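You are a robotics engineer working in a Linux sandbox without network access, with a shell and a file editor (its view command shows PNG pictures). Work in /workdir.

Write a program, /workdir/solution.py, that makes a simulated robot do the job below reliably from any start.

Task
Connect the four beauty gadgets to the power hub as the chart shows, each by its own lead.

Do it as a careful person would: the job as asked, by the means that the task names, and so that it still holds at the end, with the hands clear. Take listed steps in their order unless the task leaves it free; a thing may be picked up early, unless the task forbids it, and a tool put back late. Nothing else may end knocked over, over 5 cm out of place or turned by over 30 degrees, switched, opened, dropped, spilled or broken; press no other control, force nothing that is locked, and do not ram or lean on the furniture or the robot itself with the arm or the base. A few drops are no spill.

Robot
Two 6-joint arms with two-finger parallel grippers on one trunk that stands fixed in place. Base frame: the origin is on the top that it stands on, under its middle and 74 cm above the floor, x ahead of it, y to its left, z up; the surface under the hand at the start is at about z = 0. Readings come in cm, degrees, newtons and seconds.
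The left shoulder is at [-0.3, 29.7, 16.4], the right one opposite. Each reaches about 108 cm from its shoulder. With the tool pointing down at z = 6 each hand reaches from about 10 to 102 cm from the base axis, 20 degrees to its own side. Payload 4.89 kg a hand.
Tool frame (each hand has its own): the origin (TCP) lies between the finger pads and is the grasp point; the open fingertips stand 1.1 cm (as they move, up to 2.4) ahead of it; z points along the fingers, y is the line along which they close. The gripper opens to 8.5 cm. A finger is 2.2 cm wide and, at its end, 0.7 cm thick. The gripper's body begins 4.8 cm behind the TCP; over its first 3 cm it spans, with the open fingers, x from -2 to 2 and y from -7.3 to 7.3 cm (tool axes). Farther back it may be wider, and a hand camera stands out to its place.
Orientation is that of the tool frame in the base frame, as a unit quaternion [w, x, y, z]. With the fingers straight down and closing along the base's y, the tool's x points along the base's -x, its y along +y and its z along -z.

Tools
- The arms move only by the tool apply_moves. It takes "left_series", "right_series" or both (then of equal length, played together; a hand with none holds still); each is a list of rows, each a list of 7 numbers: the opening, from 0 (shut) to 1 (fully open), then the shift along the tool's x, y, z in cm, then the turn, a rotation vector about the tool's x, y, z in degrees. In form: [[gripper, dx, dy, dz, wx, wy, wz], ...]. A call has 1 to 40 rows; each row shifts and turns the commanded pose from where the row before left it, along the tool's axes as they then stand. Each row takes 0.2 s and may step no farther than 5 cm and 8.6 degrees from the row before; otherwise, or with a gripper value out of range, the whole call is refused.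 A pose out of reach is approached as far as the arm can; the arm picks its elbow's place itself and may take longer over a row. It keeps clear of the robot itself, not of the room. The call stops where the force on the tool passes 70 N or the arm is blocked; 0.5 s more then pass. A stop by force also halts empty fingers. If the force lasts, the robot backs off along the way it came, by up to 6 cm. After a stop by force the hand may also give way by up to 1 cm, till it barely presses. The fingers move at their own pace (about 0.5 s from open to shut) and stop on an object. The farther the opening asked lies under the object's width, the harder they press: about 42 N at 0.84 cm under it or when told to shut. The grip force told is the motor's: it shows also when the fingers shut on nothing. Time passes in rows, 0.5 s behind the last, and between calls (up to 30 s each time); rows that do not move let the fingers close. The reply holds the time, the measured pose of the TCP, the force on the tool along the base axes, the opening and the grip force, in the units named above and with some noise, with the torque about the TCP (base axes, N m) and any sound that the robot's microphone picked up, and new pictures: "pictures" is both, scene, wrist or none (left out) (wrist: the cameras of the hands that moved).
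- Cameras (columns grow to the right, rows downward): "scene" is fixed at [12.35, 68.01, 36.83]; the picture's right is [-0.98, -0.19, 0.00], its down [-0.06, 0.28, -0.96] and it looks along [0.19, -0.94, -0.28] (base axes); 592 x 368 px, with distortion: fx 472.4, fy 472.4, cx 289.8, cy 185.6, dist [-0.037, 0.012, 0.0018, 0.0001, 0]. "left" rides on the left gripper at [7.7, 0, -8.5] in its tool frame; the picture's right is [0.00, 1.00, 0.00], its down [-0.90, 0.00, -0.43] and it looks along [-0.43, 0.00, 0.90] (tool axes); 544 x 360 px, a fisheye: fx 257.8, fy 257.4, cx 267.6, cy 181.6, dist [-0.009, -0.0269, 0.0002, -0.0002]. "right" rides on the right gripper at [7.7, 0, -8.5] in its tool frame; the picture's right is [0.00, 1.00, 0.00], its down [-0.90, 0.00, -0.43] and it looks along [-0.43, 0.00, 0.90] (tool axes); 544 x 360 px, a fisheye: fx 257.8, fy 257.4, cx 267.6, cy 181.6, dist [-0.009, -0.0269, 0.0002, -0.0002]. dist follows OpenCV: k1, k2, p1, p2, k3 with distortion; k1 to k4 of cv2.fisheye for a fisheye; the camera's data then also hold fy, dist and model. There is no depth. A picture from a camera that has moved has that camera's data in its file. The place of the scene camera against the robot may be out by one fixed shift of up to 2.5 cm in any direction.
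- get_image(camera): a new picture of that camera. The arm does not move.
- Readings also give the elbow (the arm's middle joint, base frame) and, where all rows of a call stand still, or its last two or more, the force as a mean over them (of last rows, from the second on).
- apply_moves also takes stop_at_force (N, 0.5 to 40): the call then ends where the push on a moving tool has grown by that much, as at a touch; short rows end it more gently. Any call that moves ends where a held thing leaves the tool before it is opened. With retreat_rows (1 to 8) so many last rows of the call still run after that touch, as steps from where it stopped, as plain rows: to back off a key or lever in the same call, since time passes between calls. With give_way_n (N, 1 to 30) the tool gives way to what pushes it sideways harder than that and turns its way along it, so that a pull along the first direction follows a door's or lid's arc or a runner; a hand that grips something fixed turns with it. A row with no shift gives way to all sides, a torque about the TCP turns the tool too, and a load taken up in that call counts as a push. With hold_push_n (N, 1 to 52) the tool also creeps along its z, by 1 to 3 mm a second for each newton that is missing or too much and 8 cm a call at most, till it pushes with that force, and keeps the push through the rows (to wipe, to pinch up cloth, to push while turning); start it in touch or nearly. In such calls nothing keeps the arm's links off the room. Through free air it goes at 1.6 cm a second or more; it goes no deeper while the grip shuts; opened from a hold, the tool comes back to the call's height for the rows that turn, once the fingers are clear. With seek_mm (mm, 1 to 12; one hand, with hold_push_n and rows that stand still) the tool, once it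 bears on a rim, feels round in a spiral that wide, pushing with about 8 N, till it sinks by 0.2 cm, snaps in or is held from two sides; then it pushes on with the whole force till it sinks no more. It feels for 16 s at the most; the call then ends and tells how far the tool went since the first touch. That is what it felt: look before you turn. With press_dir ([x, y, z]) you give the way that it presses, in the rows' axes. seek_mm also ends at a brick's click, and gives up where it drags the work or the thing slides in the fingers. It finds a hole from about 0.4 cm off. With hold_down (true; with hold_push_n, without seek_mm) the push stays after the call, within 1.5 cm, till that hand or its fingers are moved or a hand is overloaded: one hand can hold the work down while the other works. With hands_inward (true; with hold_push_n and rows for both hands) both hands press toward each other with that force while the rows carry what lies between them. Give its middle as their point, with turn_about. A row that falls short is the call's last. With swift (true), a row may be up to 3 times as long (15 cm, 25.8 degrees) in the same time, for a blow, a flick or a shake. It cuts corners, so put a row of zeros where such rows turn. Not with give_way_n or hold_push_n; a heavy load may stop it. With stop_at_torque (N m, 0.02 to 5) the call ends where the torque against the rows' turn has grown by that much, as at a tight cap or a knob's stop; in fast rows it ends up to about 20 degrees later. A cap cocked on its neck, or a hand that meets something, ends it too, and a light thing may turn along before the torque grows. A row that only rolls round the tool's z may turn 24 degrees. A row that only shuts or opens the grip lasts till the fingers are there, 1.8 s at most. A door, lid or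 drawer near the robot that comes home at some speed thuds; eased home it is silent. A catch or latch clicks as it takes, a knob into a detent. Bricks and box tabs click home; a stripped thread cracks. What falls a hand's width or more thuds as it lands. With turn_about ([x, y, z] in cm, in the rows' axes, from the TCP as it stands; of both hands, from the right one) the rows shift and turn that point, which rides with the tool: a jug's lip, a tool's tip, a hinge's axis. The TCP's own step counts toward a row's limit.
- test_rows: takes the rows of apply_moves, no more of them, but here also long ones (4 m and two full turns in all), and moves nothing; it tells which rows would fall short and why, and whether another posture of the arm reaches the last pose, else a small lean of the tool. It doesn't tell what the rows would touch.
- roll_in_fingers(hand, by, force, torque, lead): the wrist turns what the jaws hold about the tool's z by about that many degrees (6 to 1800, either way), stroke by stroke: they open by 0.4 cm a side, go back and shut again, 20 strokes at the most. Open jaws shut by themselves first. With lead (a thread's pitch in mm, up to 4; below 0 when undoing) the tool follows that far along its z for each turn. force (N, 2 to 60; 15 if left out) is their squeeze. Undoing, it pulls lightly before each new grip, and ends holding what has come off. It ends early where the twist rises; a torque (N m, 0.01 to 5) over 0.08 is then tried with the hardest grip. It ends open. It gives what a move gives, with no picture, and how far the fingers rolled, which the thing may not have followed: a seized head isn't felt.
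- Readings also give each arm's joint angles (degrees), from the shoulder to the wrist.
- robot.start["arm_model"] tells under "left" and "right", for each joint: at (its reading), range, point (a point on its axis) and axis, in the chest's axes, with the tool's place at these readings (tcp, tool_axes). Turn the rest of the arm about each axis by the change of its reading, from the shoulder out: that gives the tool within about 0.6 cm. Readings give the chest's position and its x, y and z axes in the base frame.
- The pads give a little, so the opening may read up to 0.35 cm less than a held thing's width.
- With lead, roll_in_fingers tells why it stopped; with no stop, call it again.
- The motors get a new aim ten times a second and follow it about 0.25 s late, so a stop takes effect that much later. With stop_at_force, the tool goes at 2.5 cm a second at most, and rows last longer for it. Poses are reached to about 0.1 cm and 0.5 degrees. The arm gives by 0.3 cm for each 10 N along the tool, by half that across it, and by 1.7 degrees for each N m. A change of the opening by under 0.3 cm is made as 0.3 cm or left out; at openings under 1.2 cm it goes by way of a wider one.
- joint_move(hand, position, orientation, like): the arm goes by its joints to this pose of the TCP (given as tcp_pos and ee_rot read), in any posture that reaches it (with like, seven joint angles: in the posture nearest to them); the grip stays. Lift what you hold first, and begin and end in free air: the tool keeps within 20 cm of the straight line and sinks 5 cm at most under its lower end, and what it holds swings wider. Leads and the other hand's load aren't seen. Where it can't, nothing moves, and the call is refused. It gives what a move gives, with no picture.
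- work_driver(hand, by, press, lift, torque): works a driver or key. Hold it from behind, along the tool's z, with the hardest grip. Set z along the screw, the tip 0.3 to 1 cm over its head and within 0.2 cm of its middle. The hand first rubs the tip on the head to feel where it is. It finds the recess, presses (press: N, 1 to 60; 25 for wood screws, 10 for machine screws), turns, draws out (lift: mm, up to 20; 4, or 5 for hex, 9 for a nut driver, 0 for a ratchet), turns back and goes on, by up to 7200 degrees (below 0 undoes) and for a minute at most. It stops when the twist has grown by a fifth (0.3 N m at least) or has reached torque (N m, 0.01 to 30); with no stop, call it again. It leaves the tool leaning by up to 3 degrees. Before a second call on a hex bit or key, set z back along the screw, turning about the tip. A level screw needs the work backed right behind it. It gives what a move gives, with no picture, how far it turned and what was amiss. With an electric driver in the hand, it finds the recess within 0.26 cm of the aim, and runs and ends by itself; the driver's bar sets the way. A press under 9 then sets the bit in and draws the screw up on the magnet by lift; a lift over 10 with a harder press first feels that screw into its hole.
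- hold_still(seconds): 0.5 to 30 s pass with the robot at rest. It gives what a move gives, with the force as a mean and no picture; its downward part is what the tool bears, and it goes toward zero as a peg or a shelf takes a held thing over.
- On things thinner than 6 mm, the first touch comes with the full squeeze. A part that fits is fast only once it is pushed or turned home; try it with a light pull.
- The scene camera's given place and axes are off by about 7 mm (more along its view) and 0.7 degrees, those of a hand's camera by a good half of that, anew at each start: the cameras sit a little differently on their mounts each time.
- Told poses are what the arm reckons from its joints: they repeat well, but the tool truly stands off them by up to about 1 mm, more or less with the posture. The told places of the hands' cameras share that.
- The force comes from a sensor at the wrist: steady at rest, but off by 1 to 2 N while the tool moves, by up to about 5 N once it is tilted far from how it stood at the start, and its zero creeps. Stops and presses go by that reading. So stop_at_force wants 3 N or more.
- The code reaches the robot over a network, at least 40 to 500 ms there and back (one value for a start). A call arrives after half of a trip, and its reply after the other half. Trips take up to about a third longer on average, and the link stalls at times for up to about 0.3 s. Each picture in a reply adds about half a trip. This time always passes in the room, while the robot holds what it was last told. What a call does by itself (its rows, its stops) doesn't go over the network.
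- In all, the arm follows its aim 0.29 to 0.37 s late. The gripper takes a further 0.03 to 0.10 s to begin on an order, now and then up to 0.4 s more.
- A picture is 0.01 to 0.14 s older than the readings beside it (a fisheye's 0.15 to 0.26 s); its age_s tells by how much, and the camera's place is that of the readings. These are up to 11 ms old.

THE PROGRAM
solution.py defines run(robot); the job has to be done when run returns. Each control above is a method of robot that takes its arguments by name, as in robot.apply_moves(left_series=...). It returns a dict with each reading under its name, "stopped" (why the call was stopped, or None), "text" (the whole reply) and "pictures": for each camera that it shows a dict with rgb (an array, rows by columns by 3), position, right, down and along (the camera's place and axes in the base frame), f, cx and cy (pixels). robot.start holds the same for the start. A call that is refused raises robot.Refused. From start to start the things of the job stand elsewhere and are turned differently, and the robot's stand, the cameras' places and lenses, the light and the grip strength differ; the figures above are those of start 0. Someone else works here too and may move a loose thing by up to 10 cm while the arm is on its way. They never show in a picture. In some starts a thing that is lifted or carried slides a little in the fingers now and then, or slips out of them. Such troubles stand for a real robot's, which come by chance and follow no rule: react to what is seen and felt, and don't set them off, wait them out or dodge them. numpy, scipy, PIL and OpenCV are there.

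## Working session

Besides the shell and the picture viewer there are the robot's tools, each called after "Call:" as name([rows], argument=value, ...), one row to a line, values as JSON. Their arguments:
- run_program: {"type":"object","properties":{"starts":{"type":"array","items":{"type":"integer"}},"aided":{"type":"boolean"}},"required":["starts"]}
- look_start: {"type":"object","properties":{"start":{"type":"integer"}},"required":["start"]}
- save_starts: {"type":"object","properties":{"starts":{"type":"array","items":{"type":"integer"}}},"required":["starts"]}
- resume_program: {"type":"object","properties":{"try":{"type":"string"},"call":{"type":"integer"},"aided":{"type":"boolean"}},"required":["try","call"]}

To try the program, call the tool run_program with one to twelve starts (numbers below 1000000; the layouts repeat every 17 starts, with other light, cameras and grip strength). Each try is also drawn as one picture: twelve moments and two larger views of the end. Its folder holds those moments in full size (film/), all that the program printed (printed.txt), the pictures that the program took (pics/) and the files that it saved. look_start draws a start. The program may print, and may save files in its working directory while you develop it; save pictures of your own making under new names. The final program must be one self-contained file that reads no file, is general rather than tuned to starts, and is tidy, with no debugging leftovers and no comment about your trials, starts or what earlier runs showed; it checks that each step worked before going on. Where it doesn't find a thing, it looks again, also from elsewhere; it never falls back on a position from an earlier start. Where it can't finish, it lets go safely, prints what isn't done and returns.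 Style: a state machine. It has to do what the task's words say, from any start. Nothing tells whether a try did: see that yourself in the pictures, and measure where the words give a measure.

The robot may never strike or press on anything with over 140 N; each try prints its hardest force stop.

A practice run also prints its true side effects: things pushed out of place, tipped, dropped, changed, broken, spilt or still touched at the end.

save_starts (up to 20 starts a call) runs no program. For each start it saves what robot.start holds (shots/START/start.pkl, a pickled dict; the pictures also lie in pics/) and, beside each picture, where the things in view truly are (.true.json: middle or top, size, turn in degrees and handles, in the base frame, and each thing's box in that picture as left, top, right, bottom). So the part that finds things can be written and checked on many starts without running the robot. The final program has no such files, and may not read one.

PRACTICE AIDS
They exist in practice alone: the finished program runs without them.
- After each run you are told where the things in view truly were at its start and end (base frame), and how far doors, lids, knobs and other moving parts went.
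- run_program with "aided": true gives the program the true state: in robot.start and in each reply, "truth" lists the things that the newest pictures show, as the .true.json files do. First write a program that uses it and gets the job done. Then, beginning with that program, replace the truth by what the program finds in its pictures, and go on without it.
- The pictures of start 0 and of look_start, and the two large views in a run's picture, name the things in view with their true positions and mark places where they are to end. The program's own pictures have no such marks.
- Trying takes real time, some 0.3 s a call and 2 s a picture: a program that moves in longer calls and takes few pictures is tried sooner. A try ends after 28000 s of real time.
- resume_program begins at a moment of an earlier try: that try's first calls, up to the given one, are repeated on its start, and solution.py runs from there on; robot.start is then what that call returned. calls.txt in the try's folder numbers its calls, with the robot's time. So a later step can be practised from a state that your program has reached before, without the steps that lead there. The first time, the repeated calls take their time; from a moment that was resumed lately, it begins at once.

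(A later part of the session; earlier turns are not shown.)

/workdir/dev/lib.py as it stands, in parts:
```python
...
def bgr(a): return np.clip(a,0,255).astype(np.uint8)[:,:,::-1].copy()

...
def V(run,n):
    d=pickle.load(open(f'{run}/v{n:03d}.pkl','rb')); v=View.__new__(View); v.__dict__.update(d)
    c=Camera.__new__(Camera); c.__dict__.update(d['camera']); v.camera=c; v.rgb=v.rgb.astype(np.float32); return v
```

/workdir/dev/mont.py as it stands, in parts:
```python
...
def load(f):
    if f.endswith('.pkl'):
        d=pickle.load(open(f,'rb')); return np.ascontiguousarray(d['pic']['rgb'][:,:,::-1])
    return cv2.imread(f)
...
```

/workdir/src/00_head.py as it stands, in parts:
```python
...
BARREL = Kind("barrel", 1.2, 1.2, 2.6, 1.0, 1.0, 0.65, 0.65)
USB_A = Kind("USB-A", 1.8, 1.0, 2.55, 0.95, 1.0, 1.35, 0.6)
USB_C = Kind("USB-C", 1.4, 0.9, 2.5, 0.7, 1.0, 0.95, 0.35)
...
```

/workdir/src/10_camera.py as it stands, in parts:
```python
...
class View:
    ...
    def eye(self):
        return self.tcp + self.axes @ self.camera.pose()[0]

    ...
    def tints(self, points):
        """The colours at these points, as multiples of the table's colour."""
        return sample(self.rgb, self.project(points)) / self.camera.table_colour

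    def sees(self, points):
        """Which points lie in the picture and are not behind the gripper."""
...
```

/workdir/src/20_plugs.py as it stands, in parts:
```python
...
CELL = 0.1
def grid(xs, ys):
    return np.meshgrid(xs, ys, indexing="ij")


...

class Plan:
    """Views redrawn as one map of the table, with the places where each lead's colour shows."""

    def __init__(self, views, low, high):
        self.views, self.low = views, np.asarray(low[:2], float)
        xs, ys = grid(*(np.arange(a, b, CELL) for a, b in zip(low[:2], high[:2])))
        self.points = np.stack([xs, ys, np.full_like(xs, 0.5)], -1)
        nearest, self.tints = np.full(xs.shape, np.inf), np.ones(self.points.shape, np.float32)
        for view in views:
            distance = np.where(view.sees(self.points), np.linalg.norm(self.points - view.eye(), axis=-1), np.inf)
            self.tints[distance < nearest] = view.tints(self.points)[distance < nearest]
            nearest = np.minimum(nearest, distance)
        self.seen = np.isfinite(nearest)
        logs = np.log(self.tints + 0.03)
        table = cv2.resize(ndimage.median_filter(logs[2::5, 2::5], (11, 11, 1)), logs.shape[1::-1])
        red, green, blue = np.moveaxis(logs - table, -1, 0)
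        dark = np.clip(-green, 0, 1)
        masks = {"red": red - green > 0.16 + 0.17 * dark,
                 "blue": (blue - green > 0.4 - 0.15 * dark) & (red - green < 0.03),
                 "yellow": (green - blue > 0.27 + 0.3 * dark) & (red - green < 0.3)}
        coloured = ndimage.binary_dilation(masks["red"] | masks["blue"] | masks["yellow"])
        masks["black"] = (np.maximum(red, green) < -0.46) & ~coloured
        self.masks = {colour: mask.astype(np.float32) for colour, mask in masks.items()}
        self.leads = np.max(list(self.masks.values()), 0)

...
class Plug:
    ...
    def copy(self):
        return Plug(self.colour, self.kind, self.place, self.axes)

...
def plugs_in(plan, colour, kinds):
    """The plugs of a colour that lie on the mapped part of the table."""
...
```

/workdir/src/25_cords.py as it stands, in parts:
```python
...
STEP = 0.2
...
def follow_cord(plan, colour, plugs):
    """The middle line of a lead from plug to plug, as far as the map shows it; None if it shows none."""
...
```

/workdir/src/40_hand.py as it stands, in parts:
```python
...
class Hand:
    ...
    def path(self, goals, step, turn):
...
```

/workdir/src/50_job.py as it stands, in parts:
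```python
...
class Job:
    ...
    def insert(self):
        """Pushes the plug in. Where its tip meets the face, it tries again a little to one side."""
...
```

View /workdir/runs/019_start12/film.png

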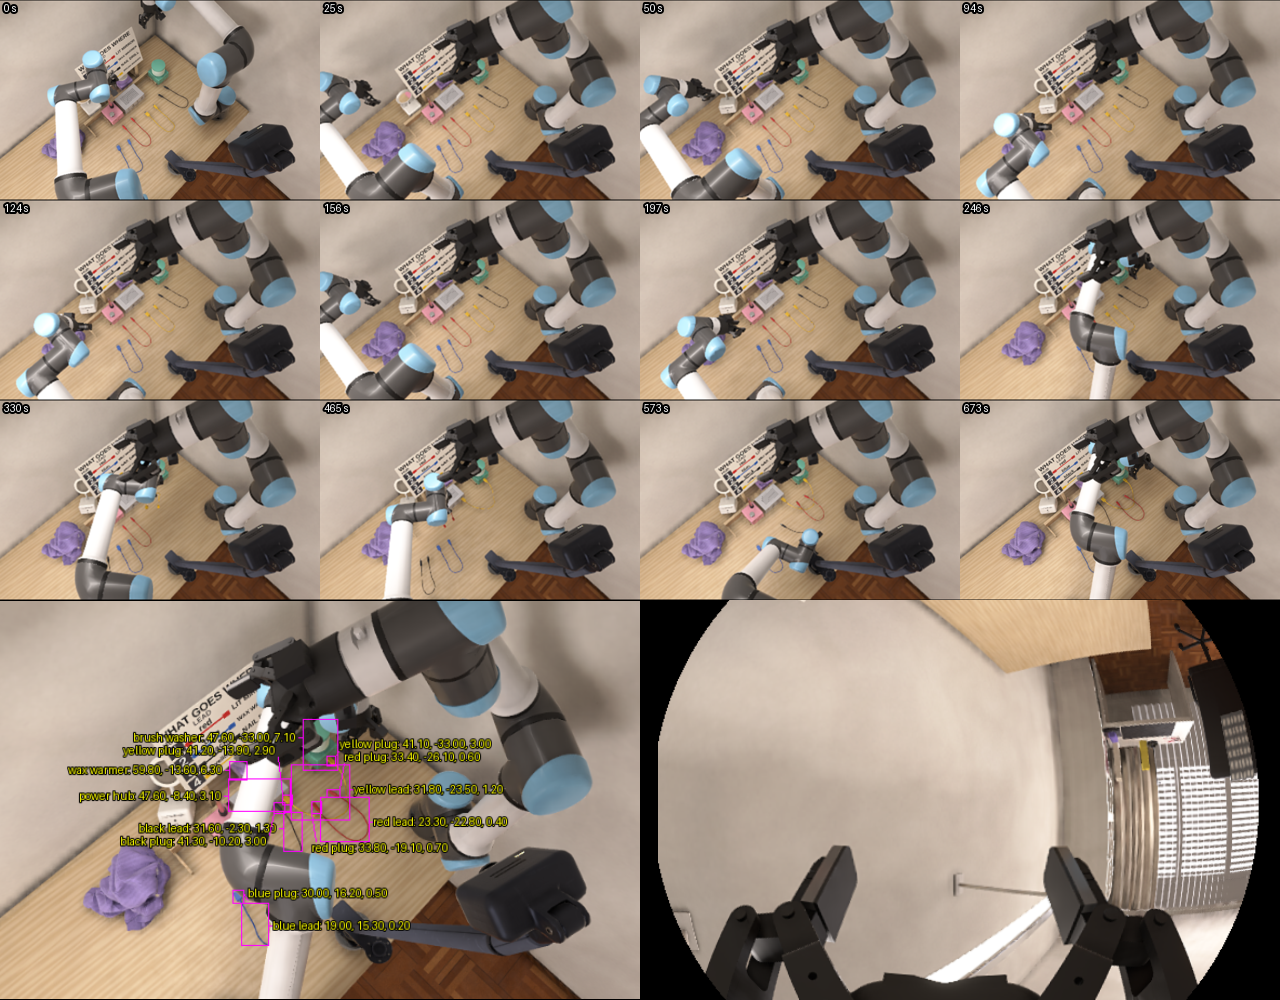

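```bash
cd /workdir && ls runs/019_start12 | head -20; sed -n 1,45p runs/019_start12/calls.txt | cut -c1-220
```

```text
calls.txt
film
film.png
log.txt
pics
printed.txt
solution.py
v001.pkl
v002.pkl
v003.pkl
v004.pkl
v005.pkl
v006.pkl
v007.pkl
v008.pkl
v009.pkl
v010.pkl
v011.pkl
v012.pkl
v013.pkl
1 1.7 s apply_moves
2 3.5 s apply_moves
3 5.8 s joint_move
4 7.6 s apply_moves
5 9.8 s apply_moves
6 12.0 s apply_moves
7 14.6 s apply_moves
8 17.0 s apply_moves
9 19.4 s apply_moves
10 22.6 s apply_moves
11 25.2 s apply_moves
12 27.2 s apply_moves
13 29.6 s apply_moves
14 30.5 s apply_moves
15 34.9 s apply_moves
16 36.2 s apply_moves
17 37.6 s apply_moves
18 42.8 s apply_moves
19 45.3 s apply_moves
20 46.7 s apply_moves
21 50.2 s apply_moves
22 52.4 s apply_moves
23 56.5 s apply_moves
24 58.7 s apply_moves
25 61.1 s apply_moves
26 64.3 s apply_moves
27 66.9 s apply_moves
28 68.8 s apply_moves
29 71.2 s apply_moves
30 73.6 s apply_moves
31 75.7 s apply_moves
32 79.6 s apply_moves
33 82.2 s apply_moves
34 86.1 s apply_moves
35 88.5 s apply_moves
36 90.9 s apply_moves
37 93.9 s apply_moves
38 96.5 s apply_moves
39 98.5 s apply_moves
40 101.6 s apply_moves
41 102.7 s apply_moves
42 104.8 s apply_moves
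43 109.0 s apply_moves
44 111.5 s apply_moves
45 115.9 s apply_moves
```

```bash
cd /workdir
cat > dev/pl.py <<'E'
# pl.py run first last : mosaic with masks and traced lines
import sys; sys.path.insert(0,'/workdir/dev')
from lib import *
run='/workdir/runs/'+sys.argv[1]; vs=[V(run,n) for n in range(int(sys.argv[2]),int(sys.argv[3])+1)]
fx=float(sys.argv[4]) if len(sys.argv)>4 else 42.2
plan=Plan(vs,(-4,-54),(fx,44))
img=np.clip(plan.tints*vs[0].camera.table_colour,0,255).astype(np.uint8)[:,:,::-1].copy()
m=np.full_like(img,255)
cols={'red':(0,0,255),'blue':(255,0,0),'yellow':(0,200,220),'black':(0,0,0)}
for c in cols: m[plan.masks[c]>0.5]=cols[c]
m[~plan.seen]=(220,220,220)
for c,k in (('red',{BARREL}),('black',{BARREL}),('blue',{USB_A,USB_C}),('yellow',{USB_A,USB_C})):
    pl=sorted([p for p in plugs_in(plan,c,k) if p.sureness>0.15],key=lambda p:-p.sureness)[:2]
    line=follow_cord(plan,c,pl)
    print(c,len(pl),None if line is None else len(line)*STEP)
    if line is not None:
        cv2.polylines(img,[((line[:,1::-1]-plan.low[::-1])/CELL).astype(np.int32)],False,(0,255,0),1)
cv2.imwrite('/workdir/view/m.png',np.vstack([img[::-1,::-1],m[::-1,::-1]]))
E
python3 dev/pl.py 019_start2 24 32; cat dev/clear2.py | head -70
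```

```text
red 2 32.6
black 2 40.0
blue 2 17.8
yellow 2 40.0
import sys; sys.path.insert(0,'/workdir/dev')
from lib import *
from clear import grip_balls,sbox,scyl,pad_at,between
S=pickle.load(open('/workdir/shots/0/start.pkl','rb')); CH=np.array(S['chest position'])
free=[0,1,3,4,5,6]
class Arm:
    def __init__(s,side):
        s.side=side; s.M=M=S['arm_model'][side]
        s.AX,s.PT,s.AT,s.RNG=(np.array(M[k],float) for k in('axis','point','at','range'))
        s.home=Pose(np.array(S[side+'_tcp_pos']),0.,0.)
    def frames(s,q):
        A,t=np.eye(3),CH.copy(); out=[]
        for T,p in zip(turned(np.radians(q-s.AT)[:,None]*s.AX),s.PT):
            t,A=t+A@(p-T@p),A@T; out.append((A,t))
        return out
    def fk(s,q):
        A,t=s.frames(q)[-1]; return t+A@s.M['tcp'],A@np.array(s.M['tool_axes']).T
    def ik(s,P,q0,lim=True):
        q=np.array(q0,float); ax=P.axes()
        for i in range(40):
            F=s.frames(q); p,A=F[-1][1]+F[-1][0]@s.M['tcp'],F[-1][0]@np.array(s.M['tool_axes']).T
            e=np.concatenate([P.place-p,20*rotvec_of(ax@A.T)])
            if e@e<1e-3:
                q[[0,5,6]]=wrap(q[[0,5,6]]); q[4]=(q[4]+77)%360-77
                return q if not lim or ((q>=s.RNG[:,0])&(q<=s.RNG[:,1]))[free].all() else None
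            J=np.array([np.concatenate([np.cross(F[k][0]@s.AX[k],p-F[k][0]@s.PT[k]-F[k][1]),20*F[k][0]@s.AX[k]]) for k in free]).T
            d=np.degrees(np.linalg.solve(J.T@J+.05*np.eye(6),J.T@e)); q[free]+=d*min(1,25/np.abs(d).max())
        return None
    def both(s,P):
        q=s.ik(P,s.AT,False)
        if q is None:
            q=s.AT.copy(); q[4]+=90; q=s.ik(P,q,False)
        if q is None: return []
        f=q.copy(); f[4]+=180; f[5]*=-1; f[6]+=180
        return [x for x in (s.ik(P,q),s.ik(P,f)) if x is not None]
    def balls(s,q):
        F=s.frames(q); PT,AX=s.PT,s.AX; tz=np.array(s.M['tool_axes'])[2]; W3=np.array(s.M['tcp'])-24.2*tz; out=[]
        for k,a,b,r in [(3,PT[3],PT[4],4.3),(3,PT[4]-5.5*AX[4],PT[4],4.1),(4,PT[4],PT[5],4.1),(4,PT[5]-5.5*AX[5]*np.sign(AX[5]@(W3-PT[5])),PT[5],4.1),(5,PT[5],W3,4.1),(5,W3-5.5*tz,W3+8*tz,4.1)]:
            A,t=F[k]; out.append(np.column_stack([np.linspace(a,b,14)@A.T+t,np.full(14,r)]))
        return np.vstack(out)
def world(P,skip=()):
    o={'table':P[:,2],'wall':75-P[:,0],'rwall':P[:,1]+63,'hub':sbox(P,(47.5,-8.5,3.05),(10,15.6,6.1)),'rail':sbox(P,(53.1,-8.4,2),(1.2,61,4)),
     'board':sbox(P,(58.55,-10,27.85),(.5,36.2,23.6),attitude(0,-15)),'legL':sbox(P,(56.6,2.8,10),(1.5,1.7,20)),'legR':sbox(P,(56.6,-22.8,10),(1.5,1.7,20)),
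     'mirror':np.minimum(sbox(P,(47.5,15.8,3),(10,9.8,6)),scyl(P,(48.8,15.8,15.7),5.2,2.6,0)),
     'drill':np.minimum(sbox(P,(47.5,5.2,3.5),(10,8.8,7)),scyl(P,(49.8,3,12.4),.9,12.8)),'wax':scyl(P,(47.5,-22.4,6.2),4.6,12.5),'washer':scyl(P,(47.5,-33,7.1),4.6,14.2),'pyj':np.minimum(sbox(P,(52.5,36,7),(14,20,14)),sbox(P,(53,36,5),(19,20,10)))}
    return {k:v for k,v in o.items() if k not in skip}
_G={}
def clearance(arm,pose,opening,q,skip=(),extra=None):
    g=_G.setdefault(opening,None)
    if g is None: g=_G[opening]=grip_balls(opening)
    G=pose.place+g@pose.axes().T; B=np.vstack([np.column_stack([G,0*G[:,0]]),arm.balls(q)])
    w=world(B[:,:3],skip)
    if extra: w['self']=extra(B[:,:3])
    k=min(w,key=lambda k:(w[k]-B[:,3]).min()); i=np.argmin(w[k]-B[:,3])
    return round(float(w[k][i]-B[i,3]),1),k,('arm%d'%((i-len(G))//14) if i>=len(G) else g[i].round().tolist())
L,R=Arm('left'),Arm('right')
def search(arm,h,skip,side,extra=None,op=3.6):
    res=[]
    for up in(0,1):
        for pitch in range(0,71,7):
            for dy in range(0,33,4):
                yaw=-side*(90+dy); P=pad_at(h,yaw+180*up,(90-pitch)*(1-2*up))
                for q in arm.both(P): res.append((clearance(arm,P,op,q,skip,extra),up,pitch,yaw,q[free].round().tolist()))
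    res.sort(key=lambda r:-r[0][0]); return res
if __name__=='__main__':
    lid=lambda h:(lambda P:scyl(P,(h[0],h[1],5.4),4.1,10.8))
    for name,arm,side,h,skip,ex in [('drill L',L,1,(61.8,-6.4,14.),('drill',),0),('drill L low',L,1,(61.8,-6.4,10.5),('drill',),0),('wax L',L,1,(60,-13.5,12.2),('wax',),1),('wax R',R,-1,(60,-13.5,12.2),('wax',),1),('wax R back',R,-1,(63,-13.5,12.2),('wax',),1),('wax L back',L,1,(63,-13.5,12.2),('wax',),1),('wax L from right',L,-1,(60,-13.5,12.2),('wax',),1)]:
        res=search(arm,h,skip,side,lid(h) if ex and 0 else None); print(name)
        for u in (0,1):
            for r in [x for x in res if x[1]==u][:2]: print('  ',r)
```

View /workdir/view/m.png

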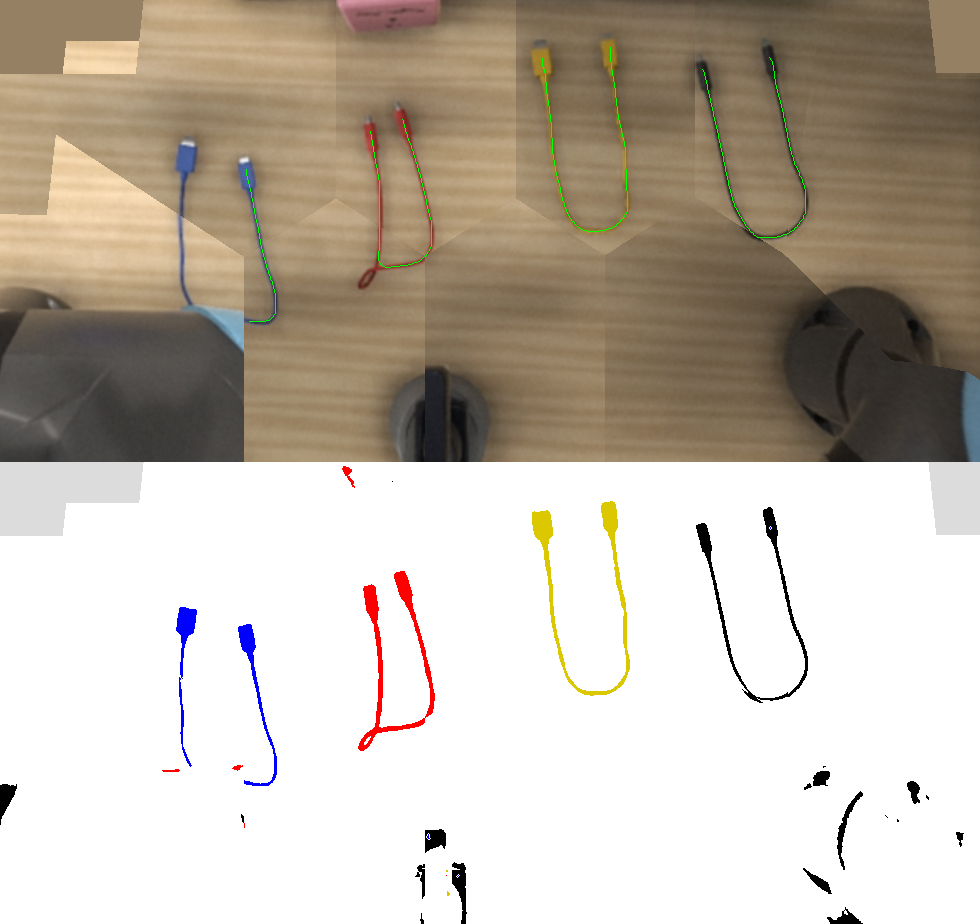

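```bash
cd /workdir && python3 - <<'E'
import re
p='src/20_plugs.py'; s=open(p).read()
s=s.replace('''class Plan:
    """Views redrawn''','''def covered(view, points):
    """Which points of a map lie behind something large that is not table, such as an arm."""
    red, _, blue = np.moveaxis(np.log(view.tints(points[2::5, 2::5]) + 0.03), -1, 0)
    other = ((blue - red > 0.17) | (red < -1.0)).astype(np.uint8)
    small, large = (cv2.getStructuringElement(cv2.MORPH_ELLIPSE, (size, size)) for size in (7, 11))
    return cv2.resize(cv2.dilate(cv2.erode(other, small), large), points.shape[1::-1]) > 0


class Plan:
    """Views redrawn''')
s=s.replace('''            distance = np.where(view.sees(self.points), np.linalg.norm(self.points - view.eye(), axis=-1), np.inf)
''','''            shown = view.sees(self.points) & ~covered(view, self.points)
            distance = np.where(shown, np.linalg.norm(self.points - view.eye(), axis=-1), np.inf)
''')
open(p,'w').write(s)
E
python3 dev/pl.py 019_start2 24 32; cp view/m.png view/a.png; grep -n "seen" runs/015_start25/log.txt | head -12 | cut -c1-200
```

```text
red 2 32.6
black 2 40.0
blue 2 39.6
yellow 2 40.0
7:[10] seen red[40]l(35,7,-7)l(34,0,-7) yel[40]A(35,-8,25)C(37,-15,21) bla[40]l(32,-25,-11)l(30,-31,-11) blu[40]A(24,5,-0)C(24,-2,-1)
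12:[15] seen red[40]l(35,7,-8)l(34,0,-7) yel[40]A(35,-8,22)C(37,-15,20) bla[40]l(32,-25,-11)l(30,-31,-11) blu[12]A(14,25,5)C(14,18,2)
13:[20] seen red[40]l(35,7,-8)l(34,0,-7) yel[40]A(35,-8,22)C(37,-15,20) bla[40]l(32,-25,-11)l(30,-31,-11) blu[17]A(14,25,4)A(14,18,4)
15:[25] seen red[40]l(35,7,-7)l(34,0,-7) yel[40]A(35,-8,21)C(37,-15,20) bla[40]l(32,-25,-11)l(30,-31,-11) blu[17]A(14,25,4)A(14,18,4)
26:[35] seen yel[40]A(35,-8,22)C(37,-15,20) bla[40]l(32,-25,-12)l(30,-31,-11) blu[11]A(14,25,5)A(14,18,2)
27:[40] seen yel[40]A(35,-8,22)C(37,-15,20) bla[40]l(32,-25,-12)l(30,-31,-11) blu[17]A(14,25,5)A(14,18,4)
29:[45] seen yel[40]A(35,-8,22)C(37,-15,21) bla[40]l(32,-25,-11)l(31,-31,-11) blu[17]A(14,25,5)A(14,18,4)
33:[50] seen yel[40]A(35,-8,22)C(37,-15,18) bla[40]l(34,10,-12)l(34,5,12) blu[11]A(14,25,5)C(14,18,3)
34:[55] seen yel[40]A(35,-8,22)C(37,-15,18) bla[40]l(34,10,-12)l(34,5,12) blu[18]A(14,25,5)A(14,18,5)
36:[60] seen yel[40]A(35,-8,21)C(37,-15,20) bla[40]l(34,10,-11)l(34,5,13) blu[18]A(14,25,5)A(14,18,5)
44:[65] seen yel[40]A(29,-18,-1)A(32,-25,16) bla[40]l(34,10,-11)l(34,5,12) blu[12]A(14,25,5)C(14,18,3)
45:[70] seen yel[40]A(29,-18,-1)A(32,-25,16) bla[40]l(34,10,-11)l(34,5,12) blu[18]A(14,25,5)A(14,18,4)
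```

View /workdir/view/m.png

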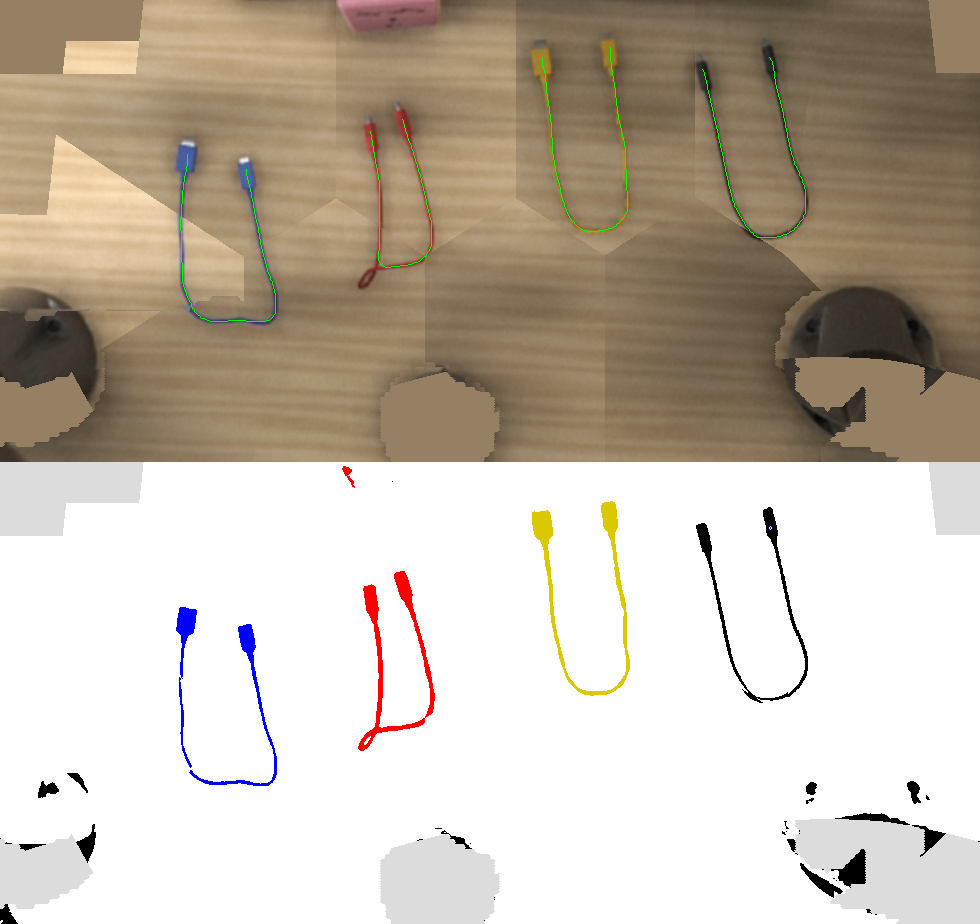

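```bash
cd /workdir && cat > dev/t30.py <<'E'
import sys; sys.path.insert(0,'/workdir/dev')
from lib import *
xs,ys=grid(np.arange(16,38,.5),np.arange(-34,22,.5)); P=np.stack([xs,ys,0*xs+.5],-1)
for run in sorted(glob.glob('/workdir/runs/01[459]_start*')):
    lo=[];hi=[];base=[]
    ns=[int(m) for m in re.findall(r'\[(\d+)\] seen',open(run+'/log.txt').read())][:8]
    for n in ns:
        for k in range(n-3,n+1):
            v=V(run,k); s=ndimage.binary_erosion(v.sees(P),iterations=5)
            if s.sum()<50: continue
            L=ndimage.median_filter(np.log(v.tints(P)+.03),(7,7,1))
            lo.append(np.percentile(L[...,0][s],1)); hi.append(np.percentile((L[...,2]-L[...,0])[s],99))
            b=np.array([[[6+a,-42+c,.5] for a in (3,4,5) for c in(-2,0,2)]])
            if v.sees(b).all(): base.append(np.median(np.log(v.tints(b)+.03)[0],0))
    base=np.array(base)
    print(run[-12:],'dark',np.round(np.percentile(lo,[0,20]),2),'blue',np.round(np.percentile(hi,[80,100]),2),'base',np.round([base[:,0].max(),(base[:,2]-base[:,0]).min()],2) if len(base) else None)
E
python3 dev/t30.py; python3 -c "
import pickle;S=pickle.load(open('shots/0/start.pkl','rb'));print(S['arm_model']['right']['point'][0],S['arm_model']['left']['point'][0],S['chest position'])
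S=pickle.load(open('shots/11/start.pkl','rb'));print(S['arm_model']['right']['point'][0],S['arm_model']['left']['point'][0],S['chest position'])"
```

```text
s/014_start1 dark [-0.36 -0.27] blue [0.31 0.37] base [-0.89  0.12]
/014_start25 dark [-0.51 -0.36] blue [0.21 0.74] base [-0.83  0.1 ]
s/014_start3 dark [-0.54 -0.23] blue [0.19 0.72] base [-0.74  0.1 ]
s/014_start5 dark [-0.4  -0.28] blue [0.06 0.34] base [-0.88  0.08]
s/014_start6 dark [-0.37 -0.25] blue [0.08 0.09] base [-0.78  0.11]
s/014_start7 dark [-0.24 -0.17] blue [0.07 0.2 ] base [-0.82  0.12]
/015_start25 dark [-0.38 -0.22] blue [0.07 0.48] base [-0.84  0.09]
/015_start26 dark [-0.27 -0.14] blue [0.1  0.29] base [-0.75  0.08]
s/015_start3 dark [-0.23 -0.12] blue [0.07 0.3 ] base [-0.77  0.11]
s/015_start5 dark [-0.46 -0.28] blue [0.23 0.54] base [-0.88  0.11]
s/015_start6 dark [-0.25 -0.16] blue [0.08 0.48] base [-0.79  0.12]
s/015_start7 dark [-0.36 -0.2 ] blue [0.15 0.47] base [-0.78  0.13]
/019_start12 dark [-0.26 -0.14] blue [0.32 0.33] base [-0.8   0.11]
s/019_start2 dark [-0.25 -0.17] blue [0.09 0.37] base [-0.86  0.11]
s/019_start4 dark [-0.32 -0.2 ] blue [0.11 0.39] base [-0.8  0.1]
[6.0, -42.0, 0.0] [6.0, 42.0, 0.0] [0.0, -0.0, 16.41]
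[6.0, -42.0, 0.0] [6.0, 42.0, 0.0] [0.0, 0.01, 16.41]
```

```bash
cd /workdir && sed -i 's/other = ((blue - red > 0.17) | (red < -1.0))/other = ((blue - red > 0.22) | (red < -0.68))/' src/20_plugs.py && cat > dev/t31.py <<'E'
import sys; sys.path.insert(0,'/workdir/dev')
from lib import *
xs,ys=grid(np.arange(-4,42.2,.1),np.arange(-54,44,.1)); P=np.stack([xs,ys,0*xs+.5],-1)
zone=(xs>16)&(xs<39)&(ys>-34)&(ys<22)
out=[]
for run in sorted(glob.glob('/workdir/runs/01[459]_start*')):
    ns=[int(m) for m in re.findall(r'\[(\d+)\] seen',open(run+'/log.txt').read())][:10]
    best=(0,)
    for k in sorted({k for n in ns for k in range(n-3,n+3)}):
        try: v=V(run,k)
        except: continue
        c=covered(v,P); s=v.sees(P); near=np.linalg.norm((P-v.eye())[...,:2],axis=-1)<14
        a=(c&ndimage.binary_erosion(s,iterations=12)&zone&near).sum()/100
        if a>best[0]: best=(a,k,v,c,s)
    print(run[-12:],best[:2])
    if best[0]>0:
        a,k,v,c,s=best; img=bgr(v.tints(P)*v.camera.table_colour); img[c]=img[c]*.6+np.array([0,100,0]); img[~s]//=3
        out.append(cv2.resize(img[::-1,::-1],None,fx=.42,fy=.42))
while len(out)%3: out.append(out[0]*0)
cv2.imwrite('/workdir/view/m.png',np.vstack([np.hstack(out[i:i+3]) for i in range(0,len(out),3)]))
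E
python3 dev/t31.py
```

```text
s/014_start1 (0,)
/014_start25 (0,)
s/014_start3 (0,)
s/014_start5 (0,)
s/014_start6 (np.float64(5.59), 80)
s/014_start7 (0,)
/015_start25 (0,)
/015_start26 (0,)
s/015_start3 (0,)
s/015_start5 (0,)
s/015_start6 (0,)
s/015_start7 (0,)
/019_start12 (0,)
s/019_start2 (0,)
s/019_start4 (0,)
```

View /workdir/view/m.png

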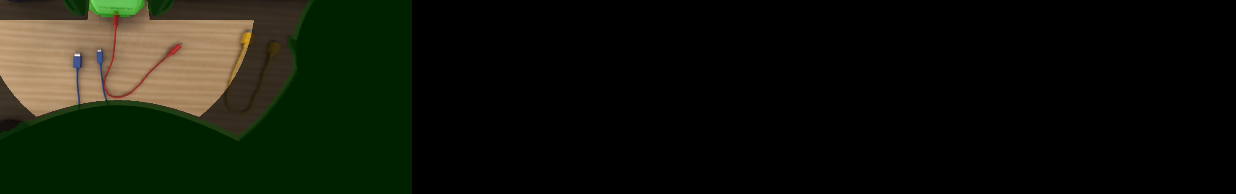

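```bash
cd /workdir && grep -n "" runs/015_start25/log.txt | sed -n 7,12p | cut -c1-160; python3 dev/pl.py 015_start25 7 11; cp view/m.png view/a.png;  python3 dev/pl.py 015_start25 12 25; python3 -c "
import cv2,numpy as np
a,b=cv2.imread('view/a.png'),cv2.imread('view/m.png')
cv2.imwrite('view/m.png',np.vstack([a[:462],b[:462]]))"
```

```text
7:[10] seen red[40]l(35,7,-7)l(34,0,-7) yel[40]A(35,-8,25)C(37,-15,21) bla[40]l(32,-25,-11)l(30,-31,-11) blu[40]A(24,5,-0)C(24,-2,-1)
8:[11] == move blue for red handle [7.0, 2.0] moves 1
9:[11] call 4 (left hand): force changed by as much as was asked; the commanded po ["left joints allow a turn about the tool's z of: [70.0, -10.0]"] [7.8, 3.6, 
10:[11] cord 90 237 [7.73, 3.79, 2.4] -122 0 False w 0.27
11:[11] lay at [28.0, 21.0] -15 w 0.27
12:[15] seen red[40]l(35,7,-8)l(34,0,-7) yel[40]A(35,-8,22)C(37,-15,20) bla[40]l(32,-25,-11)l(30,-31,-11) blu[12]A(14,25,5)C(14,18,2)
red 2 40.2
black 2 40.400000000000006
blue 2 39.800000000000004
yellow 2 40.0
red 2 40.2
black 2 40.2
blue 2 36.800000000000004
yellow 2 40.0
```

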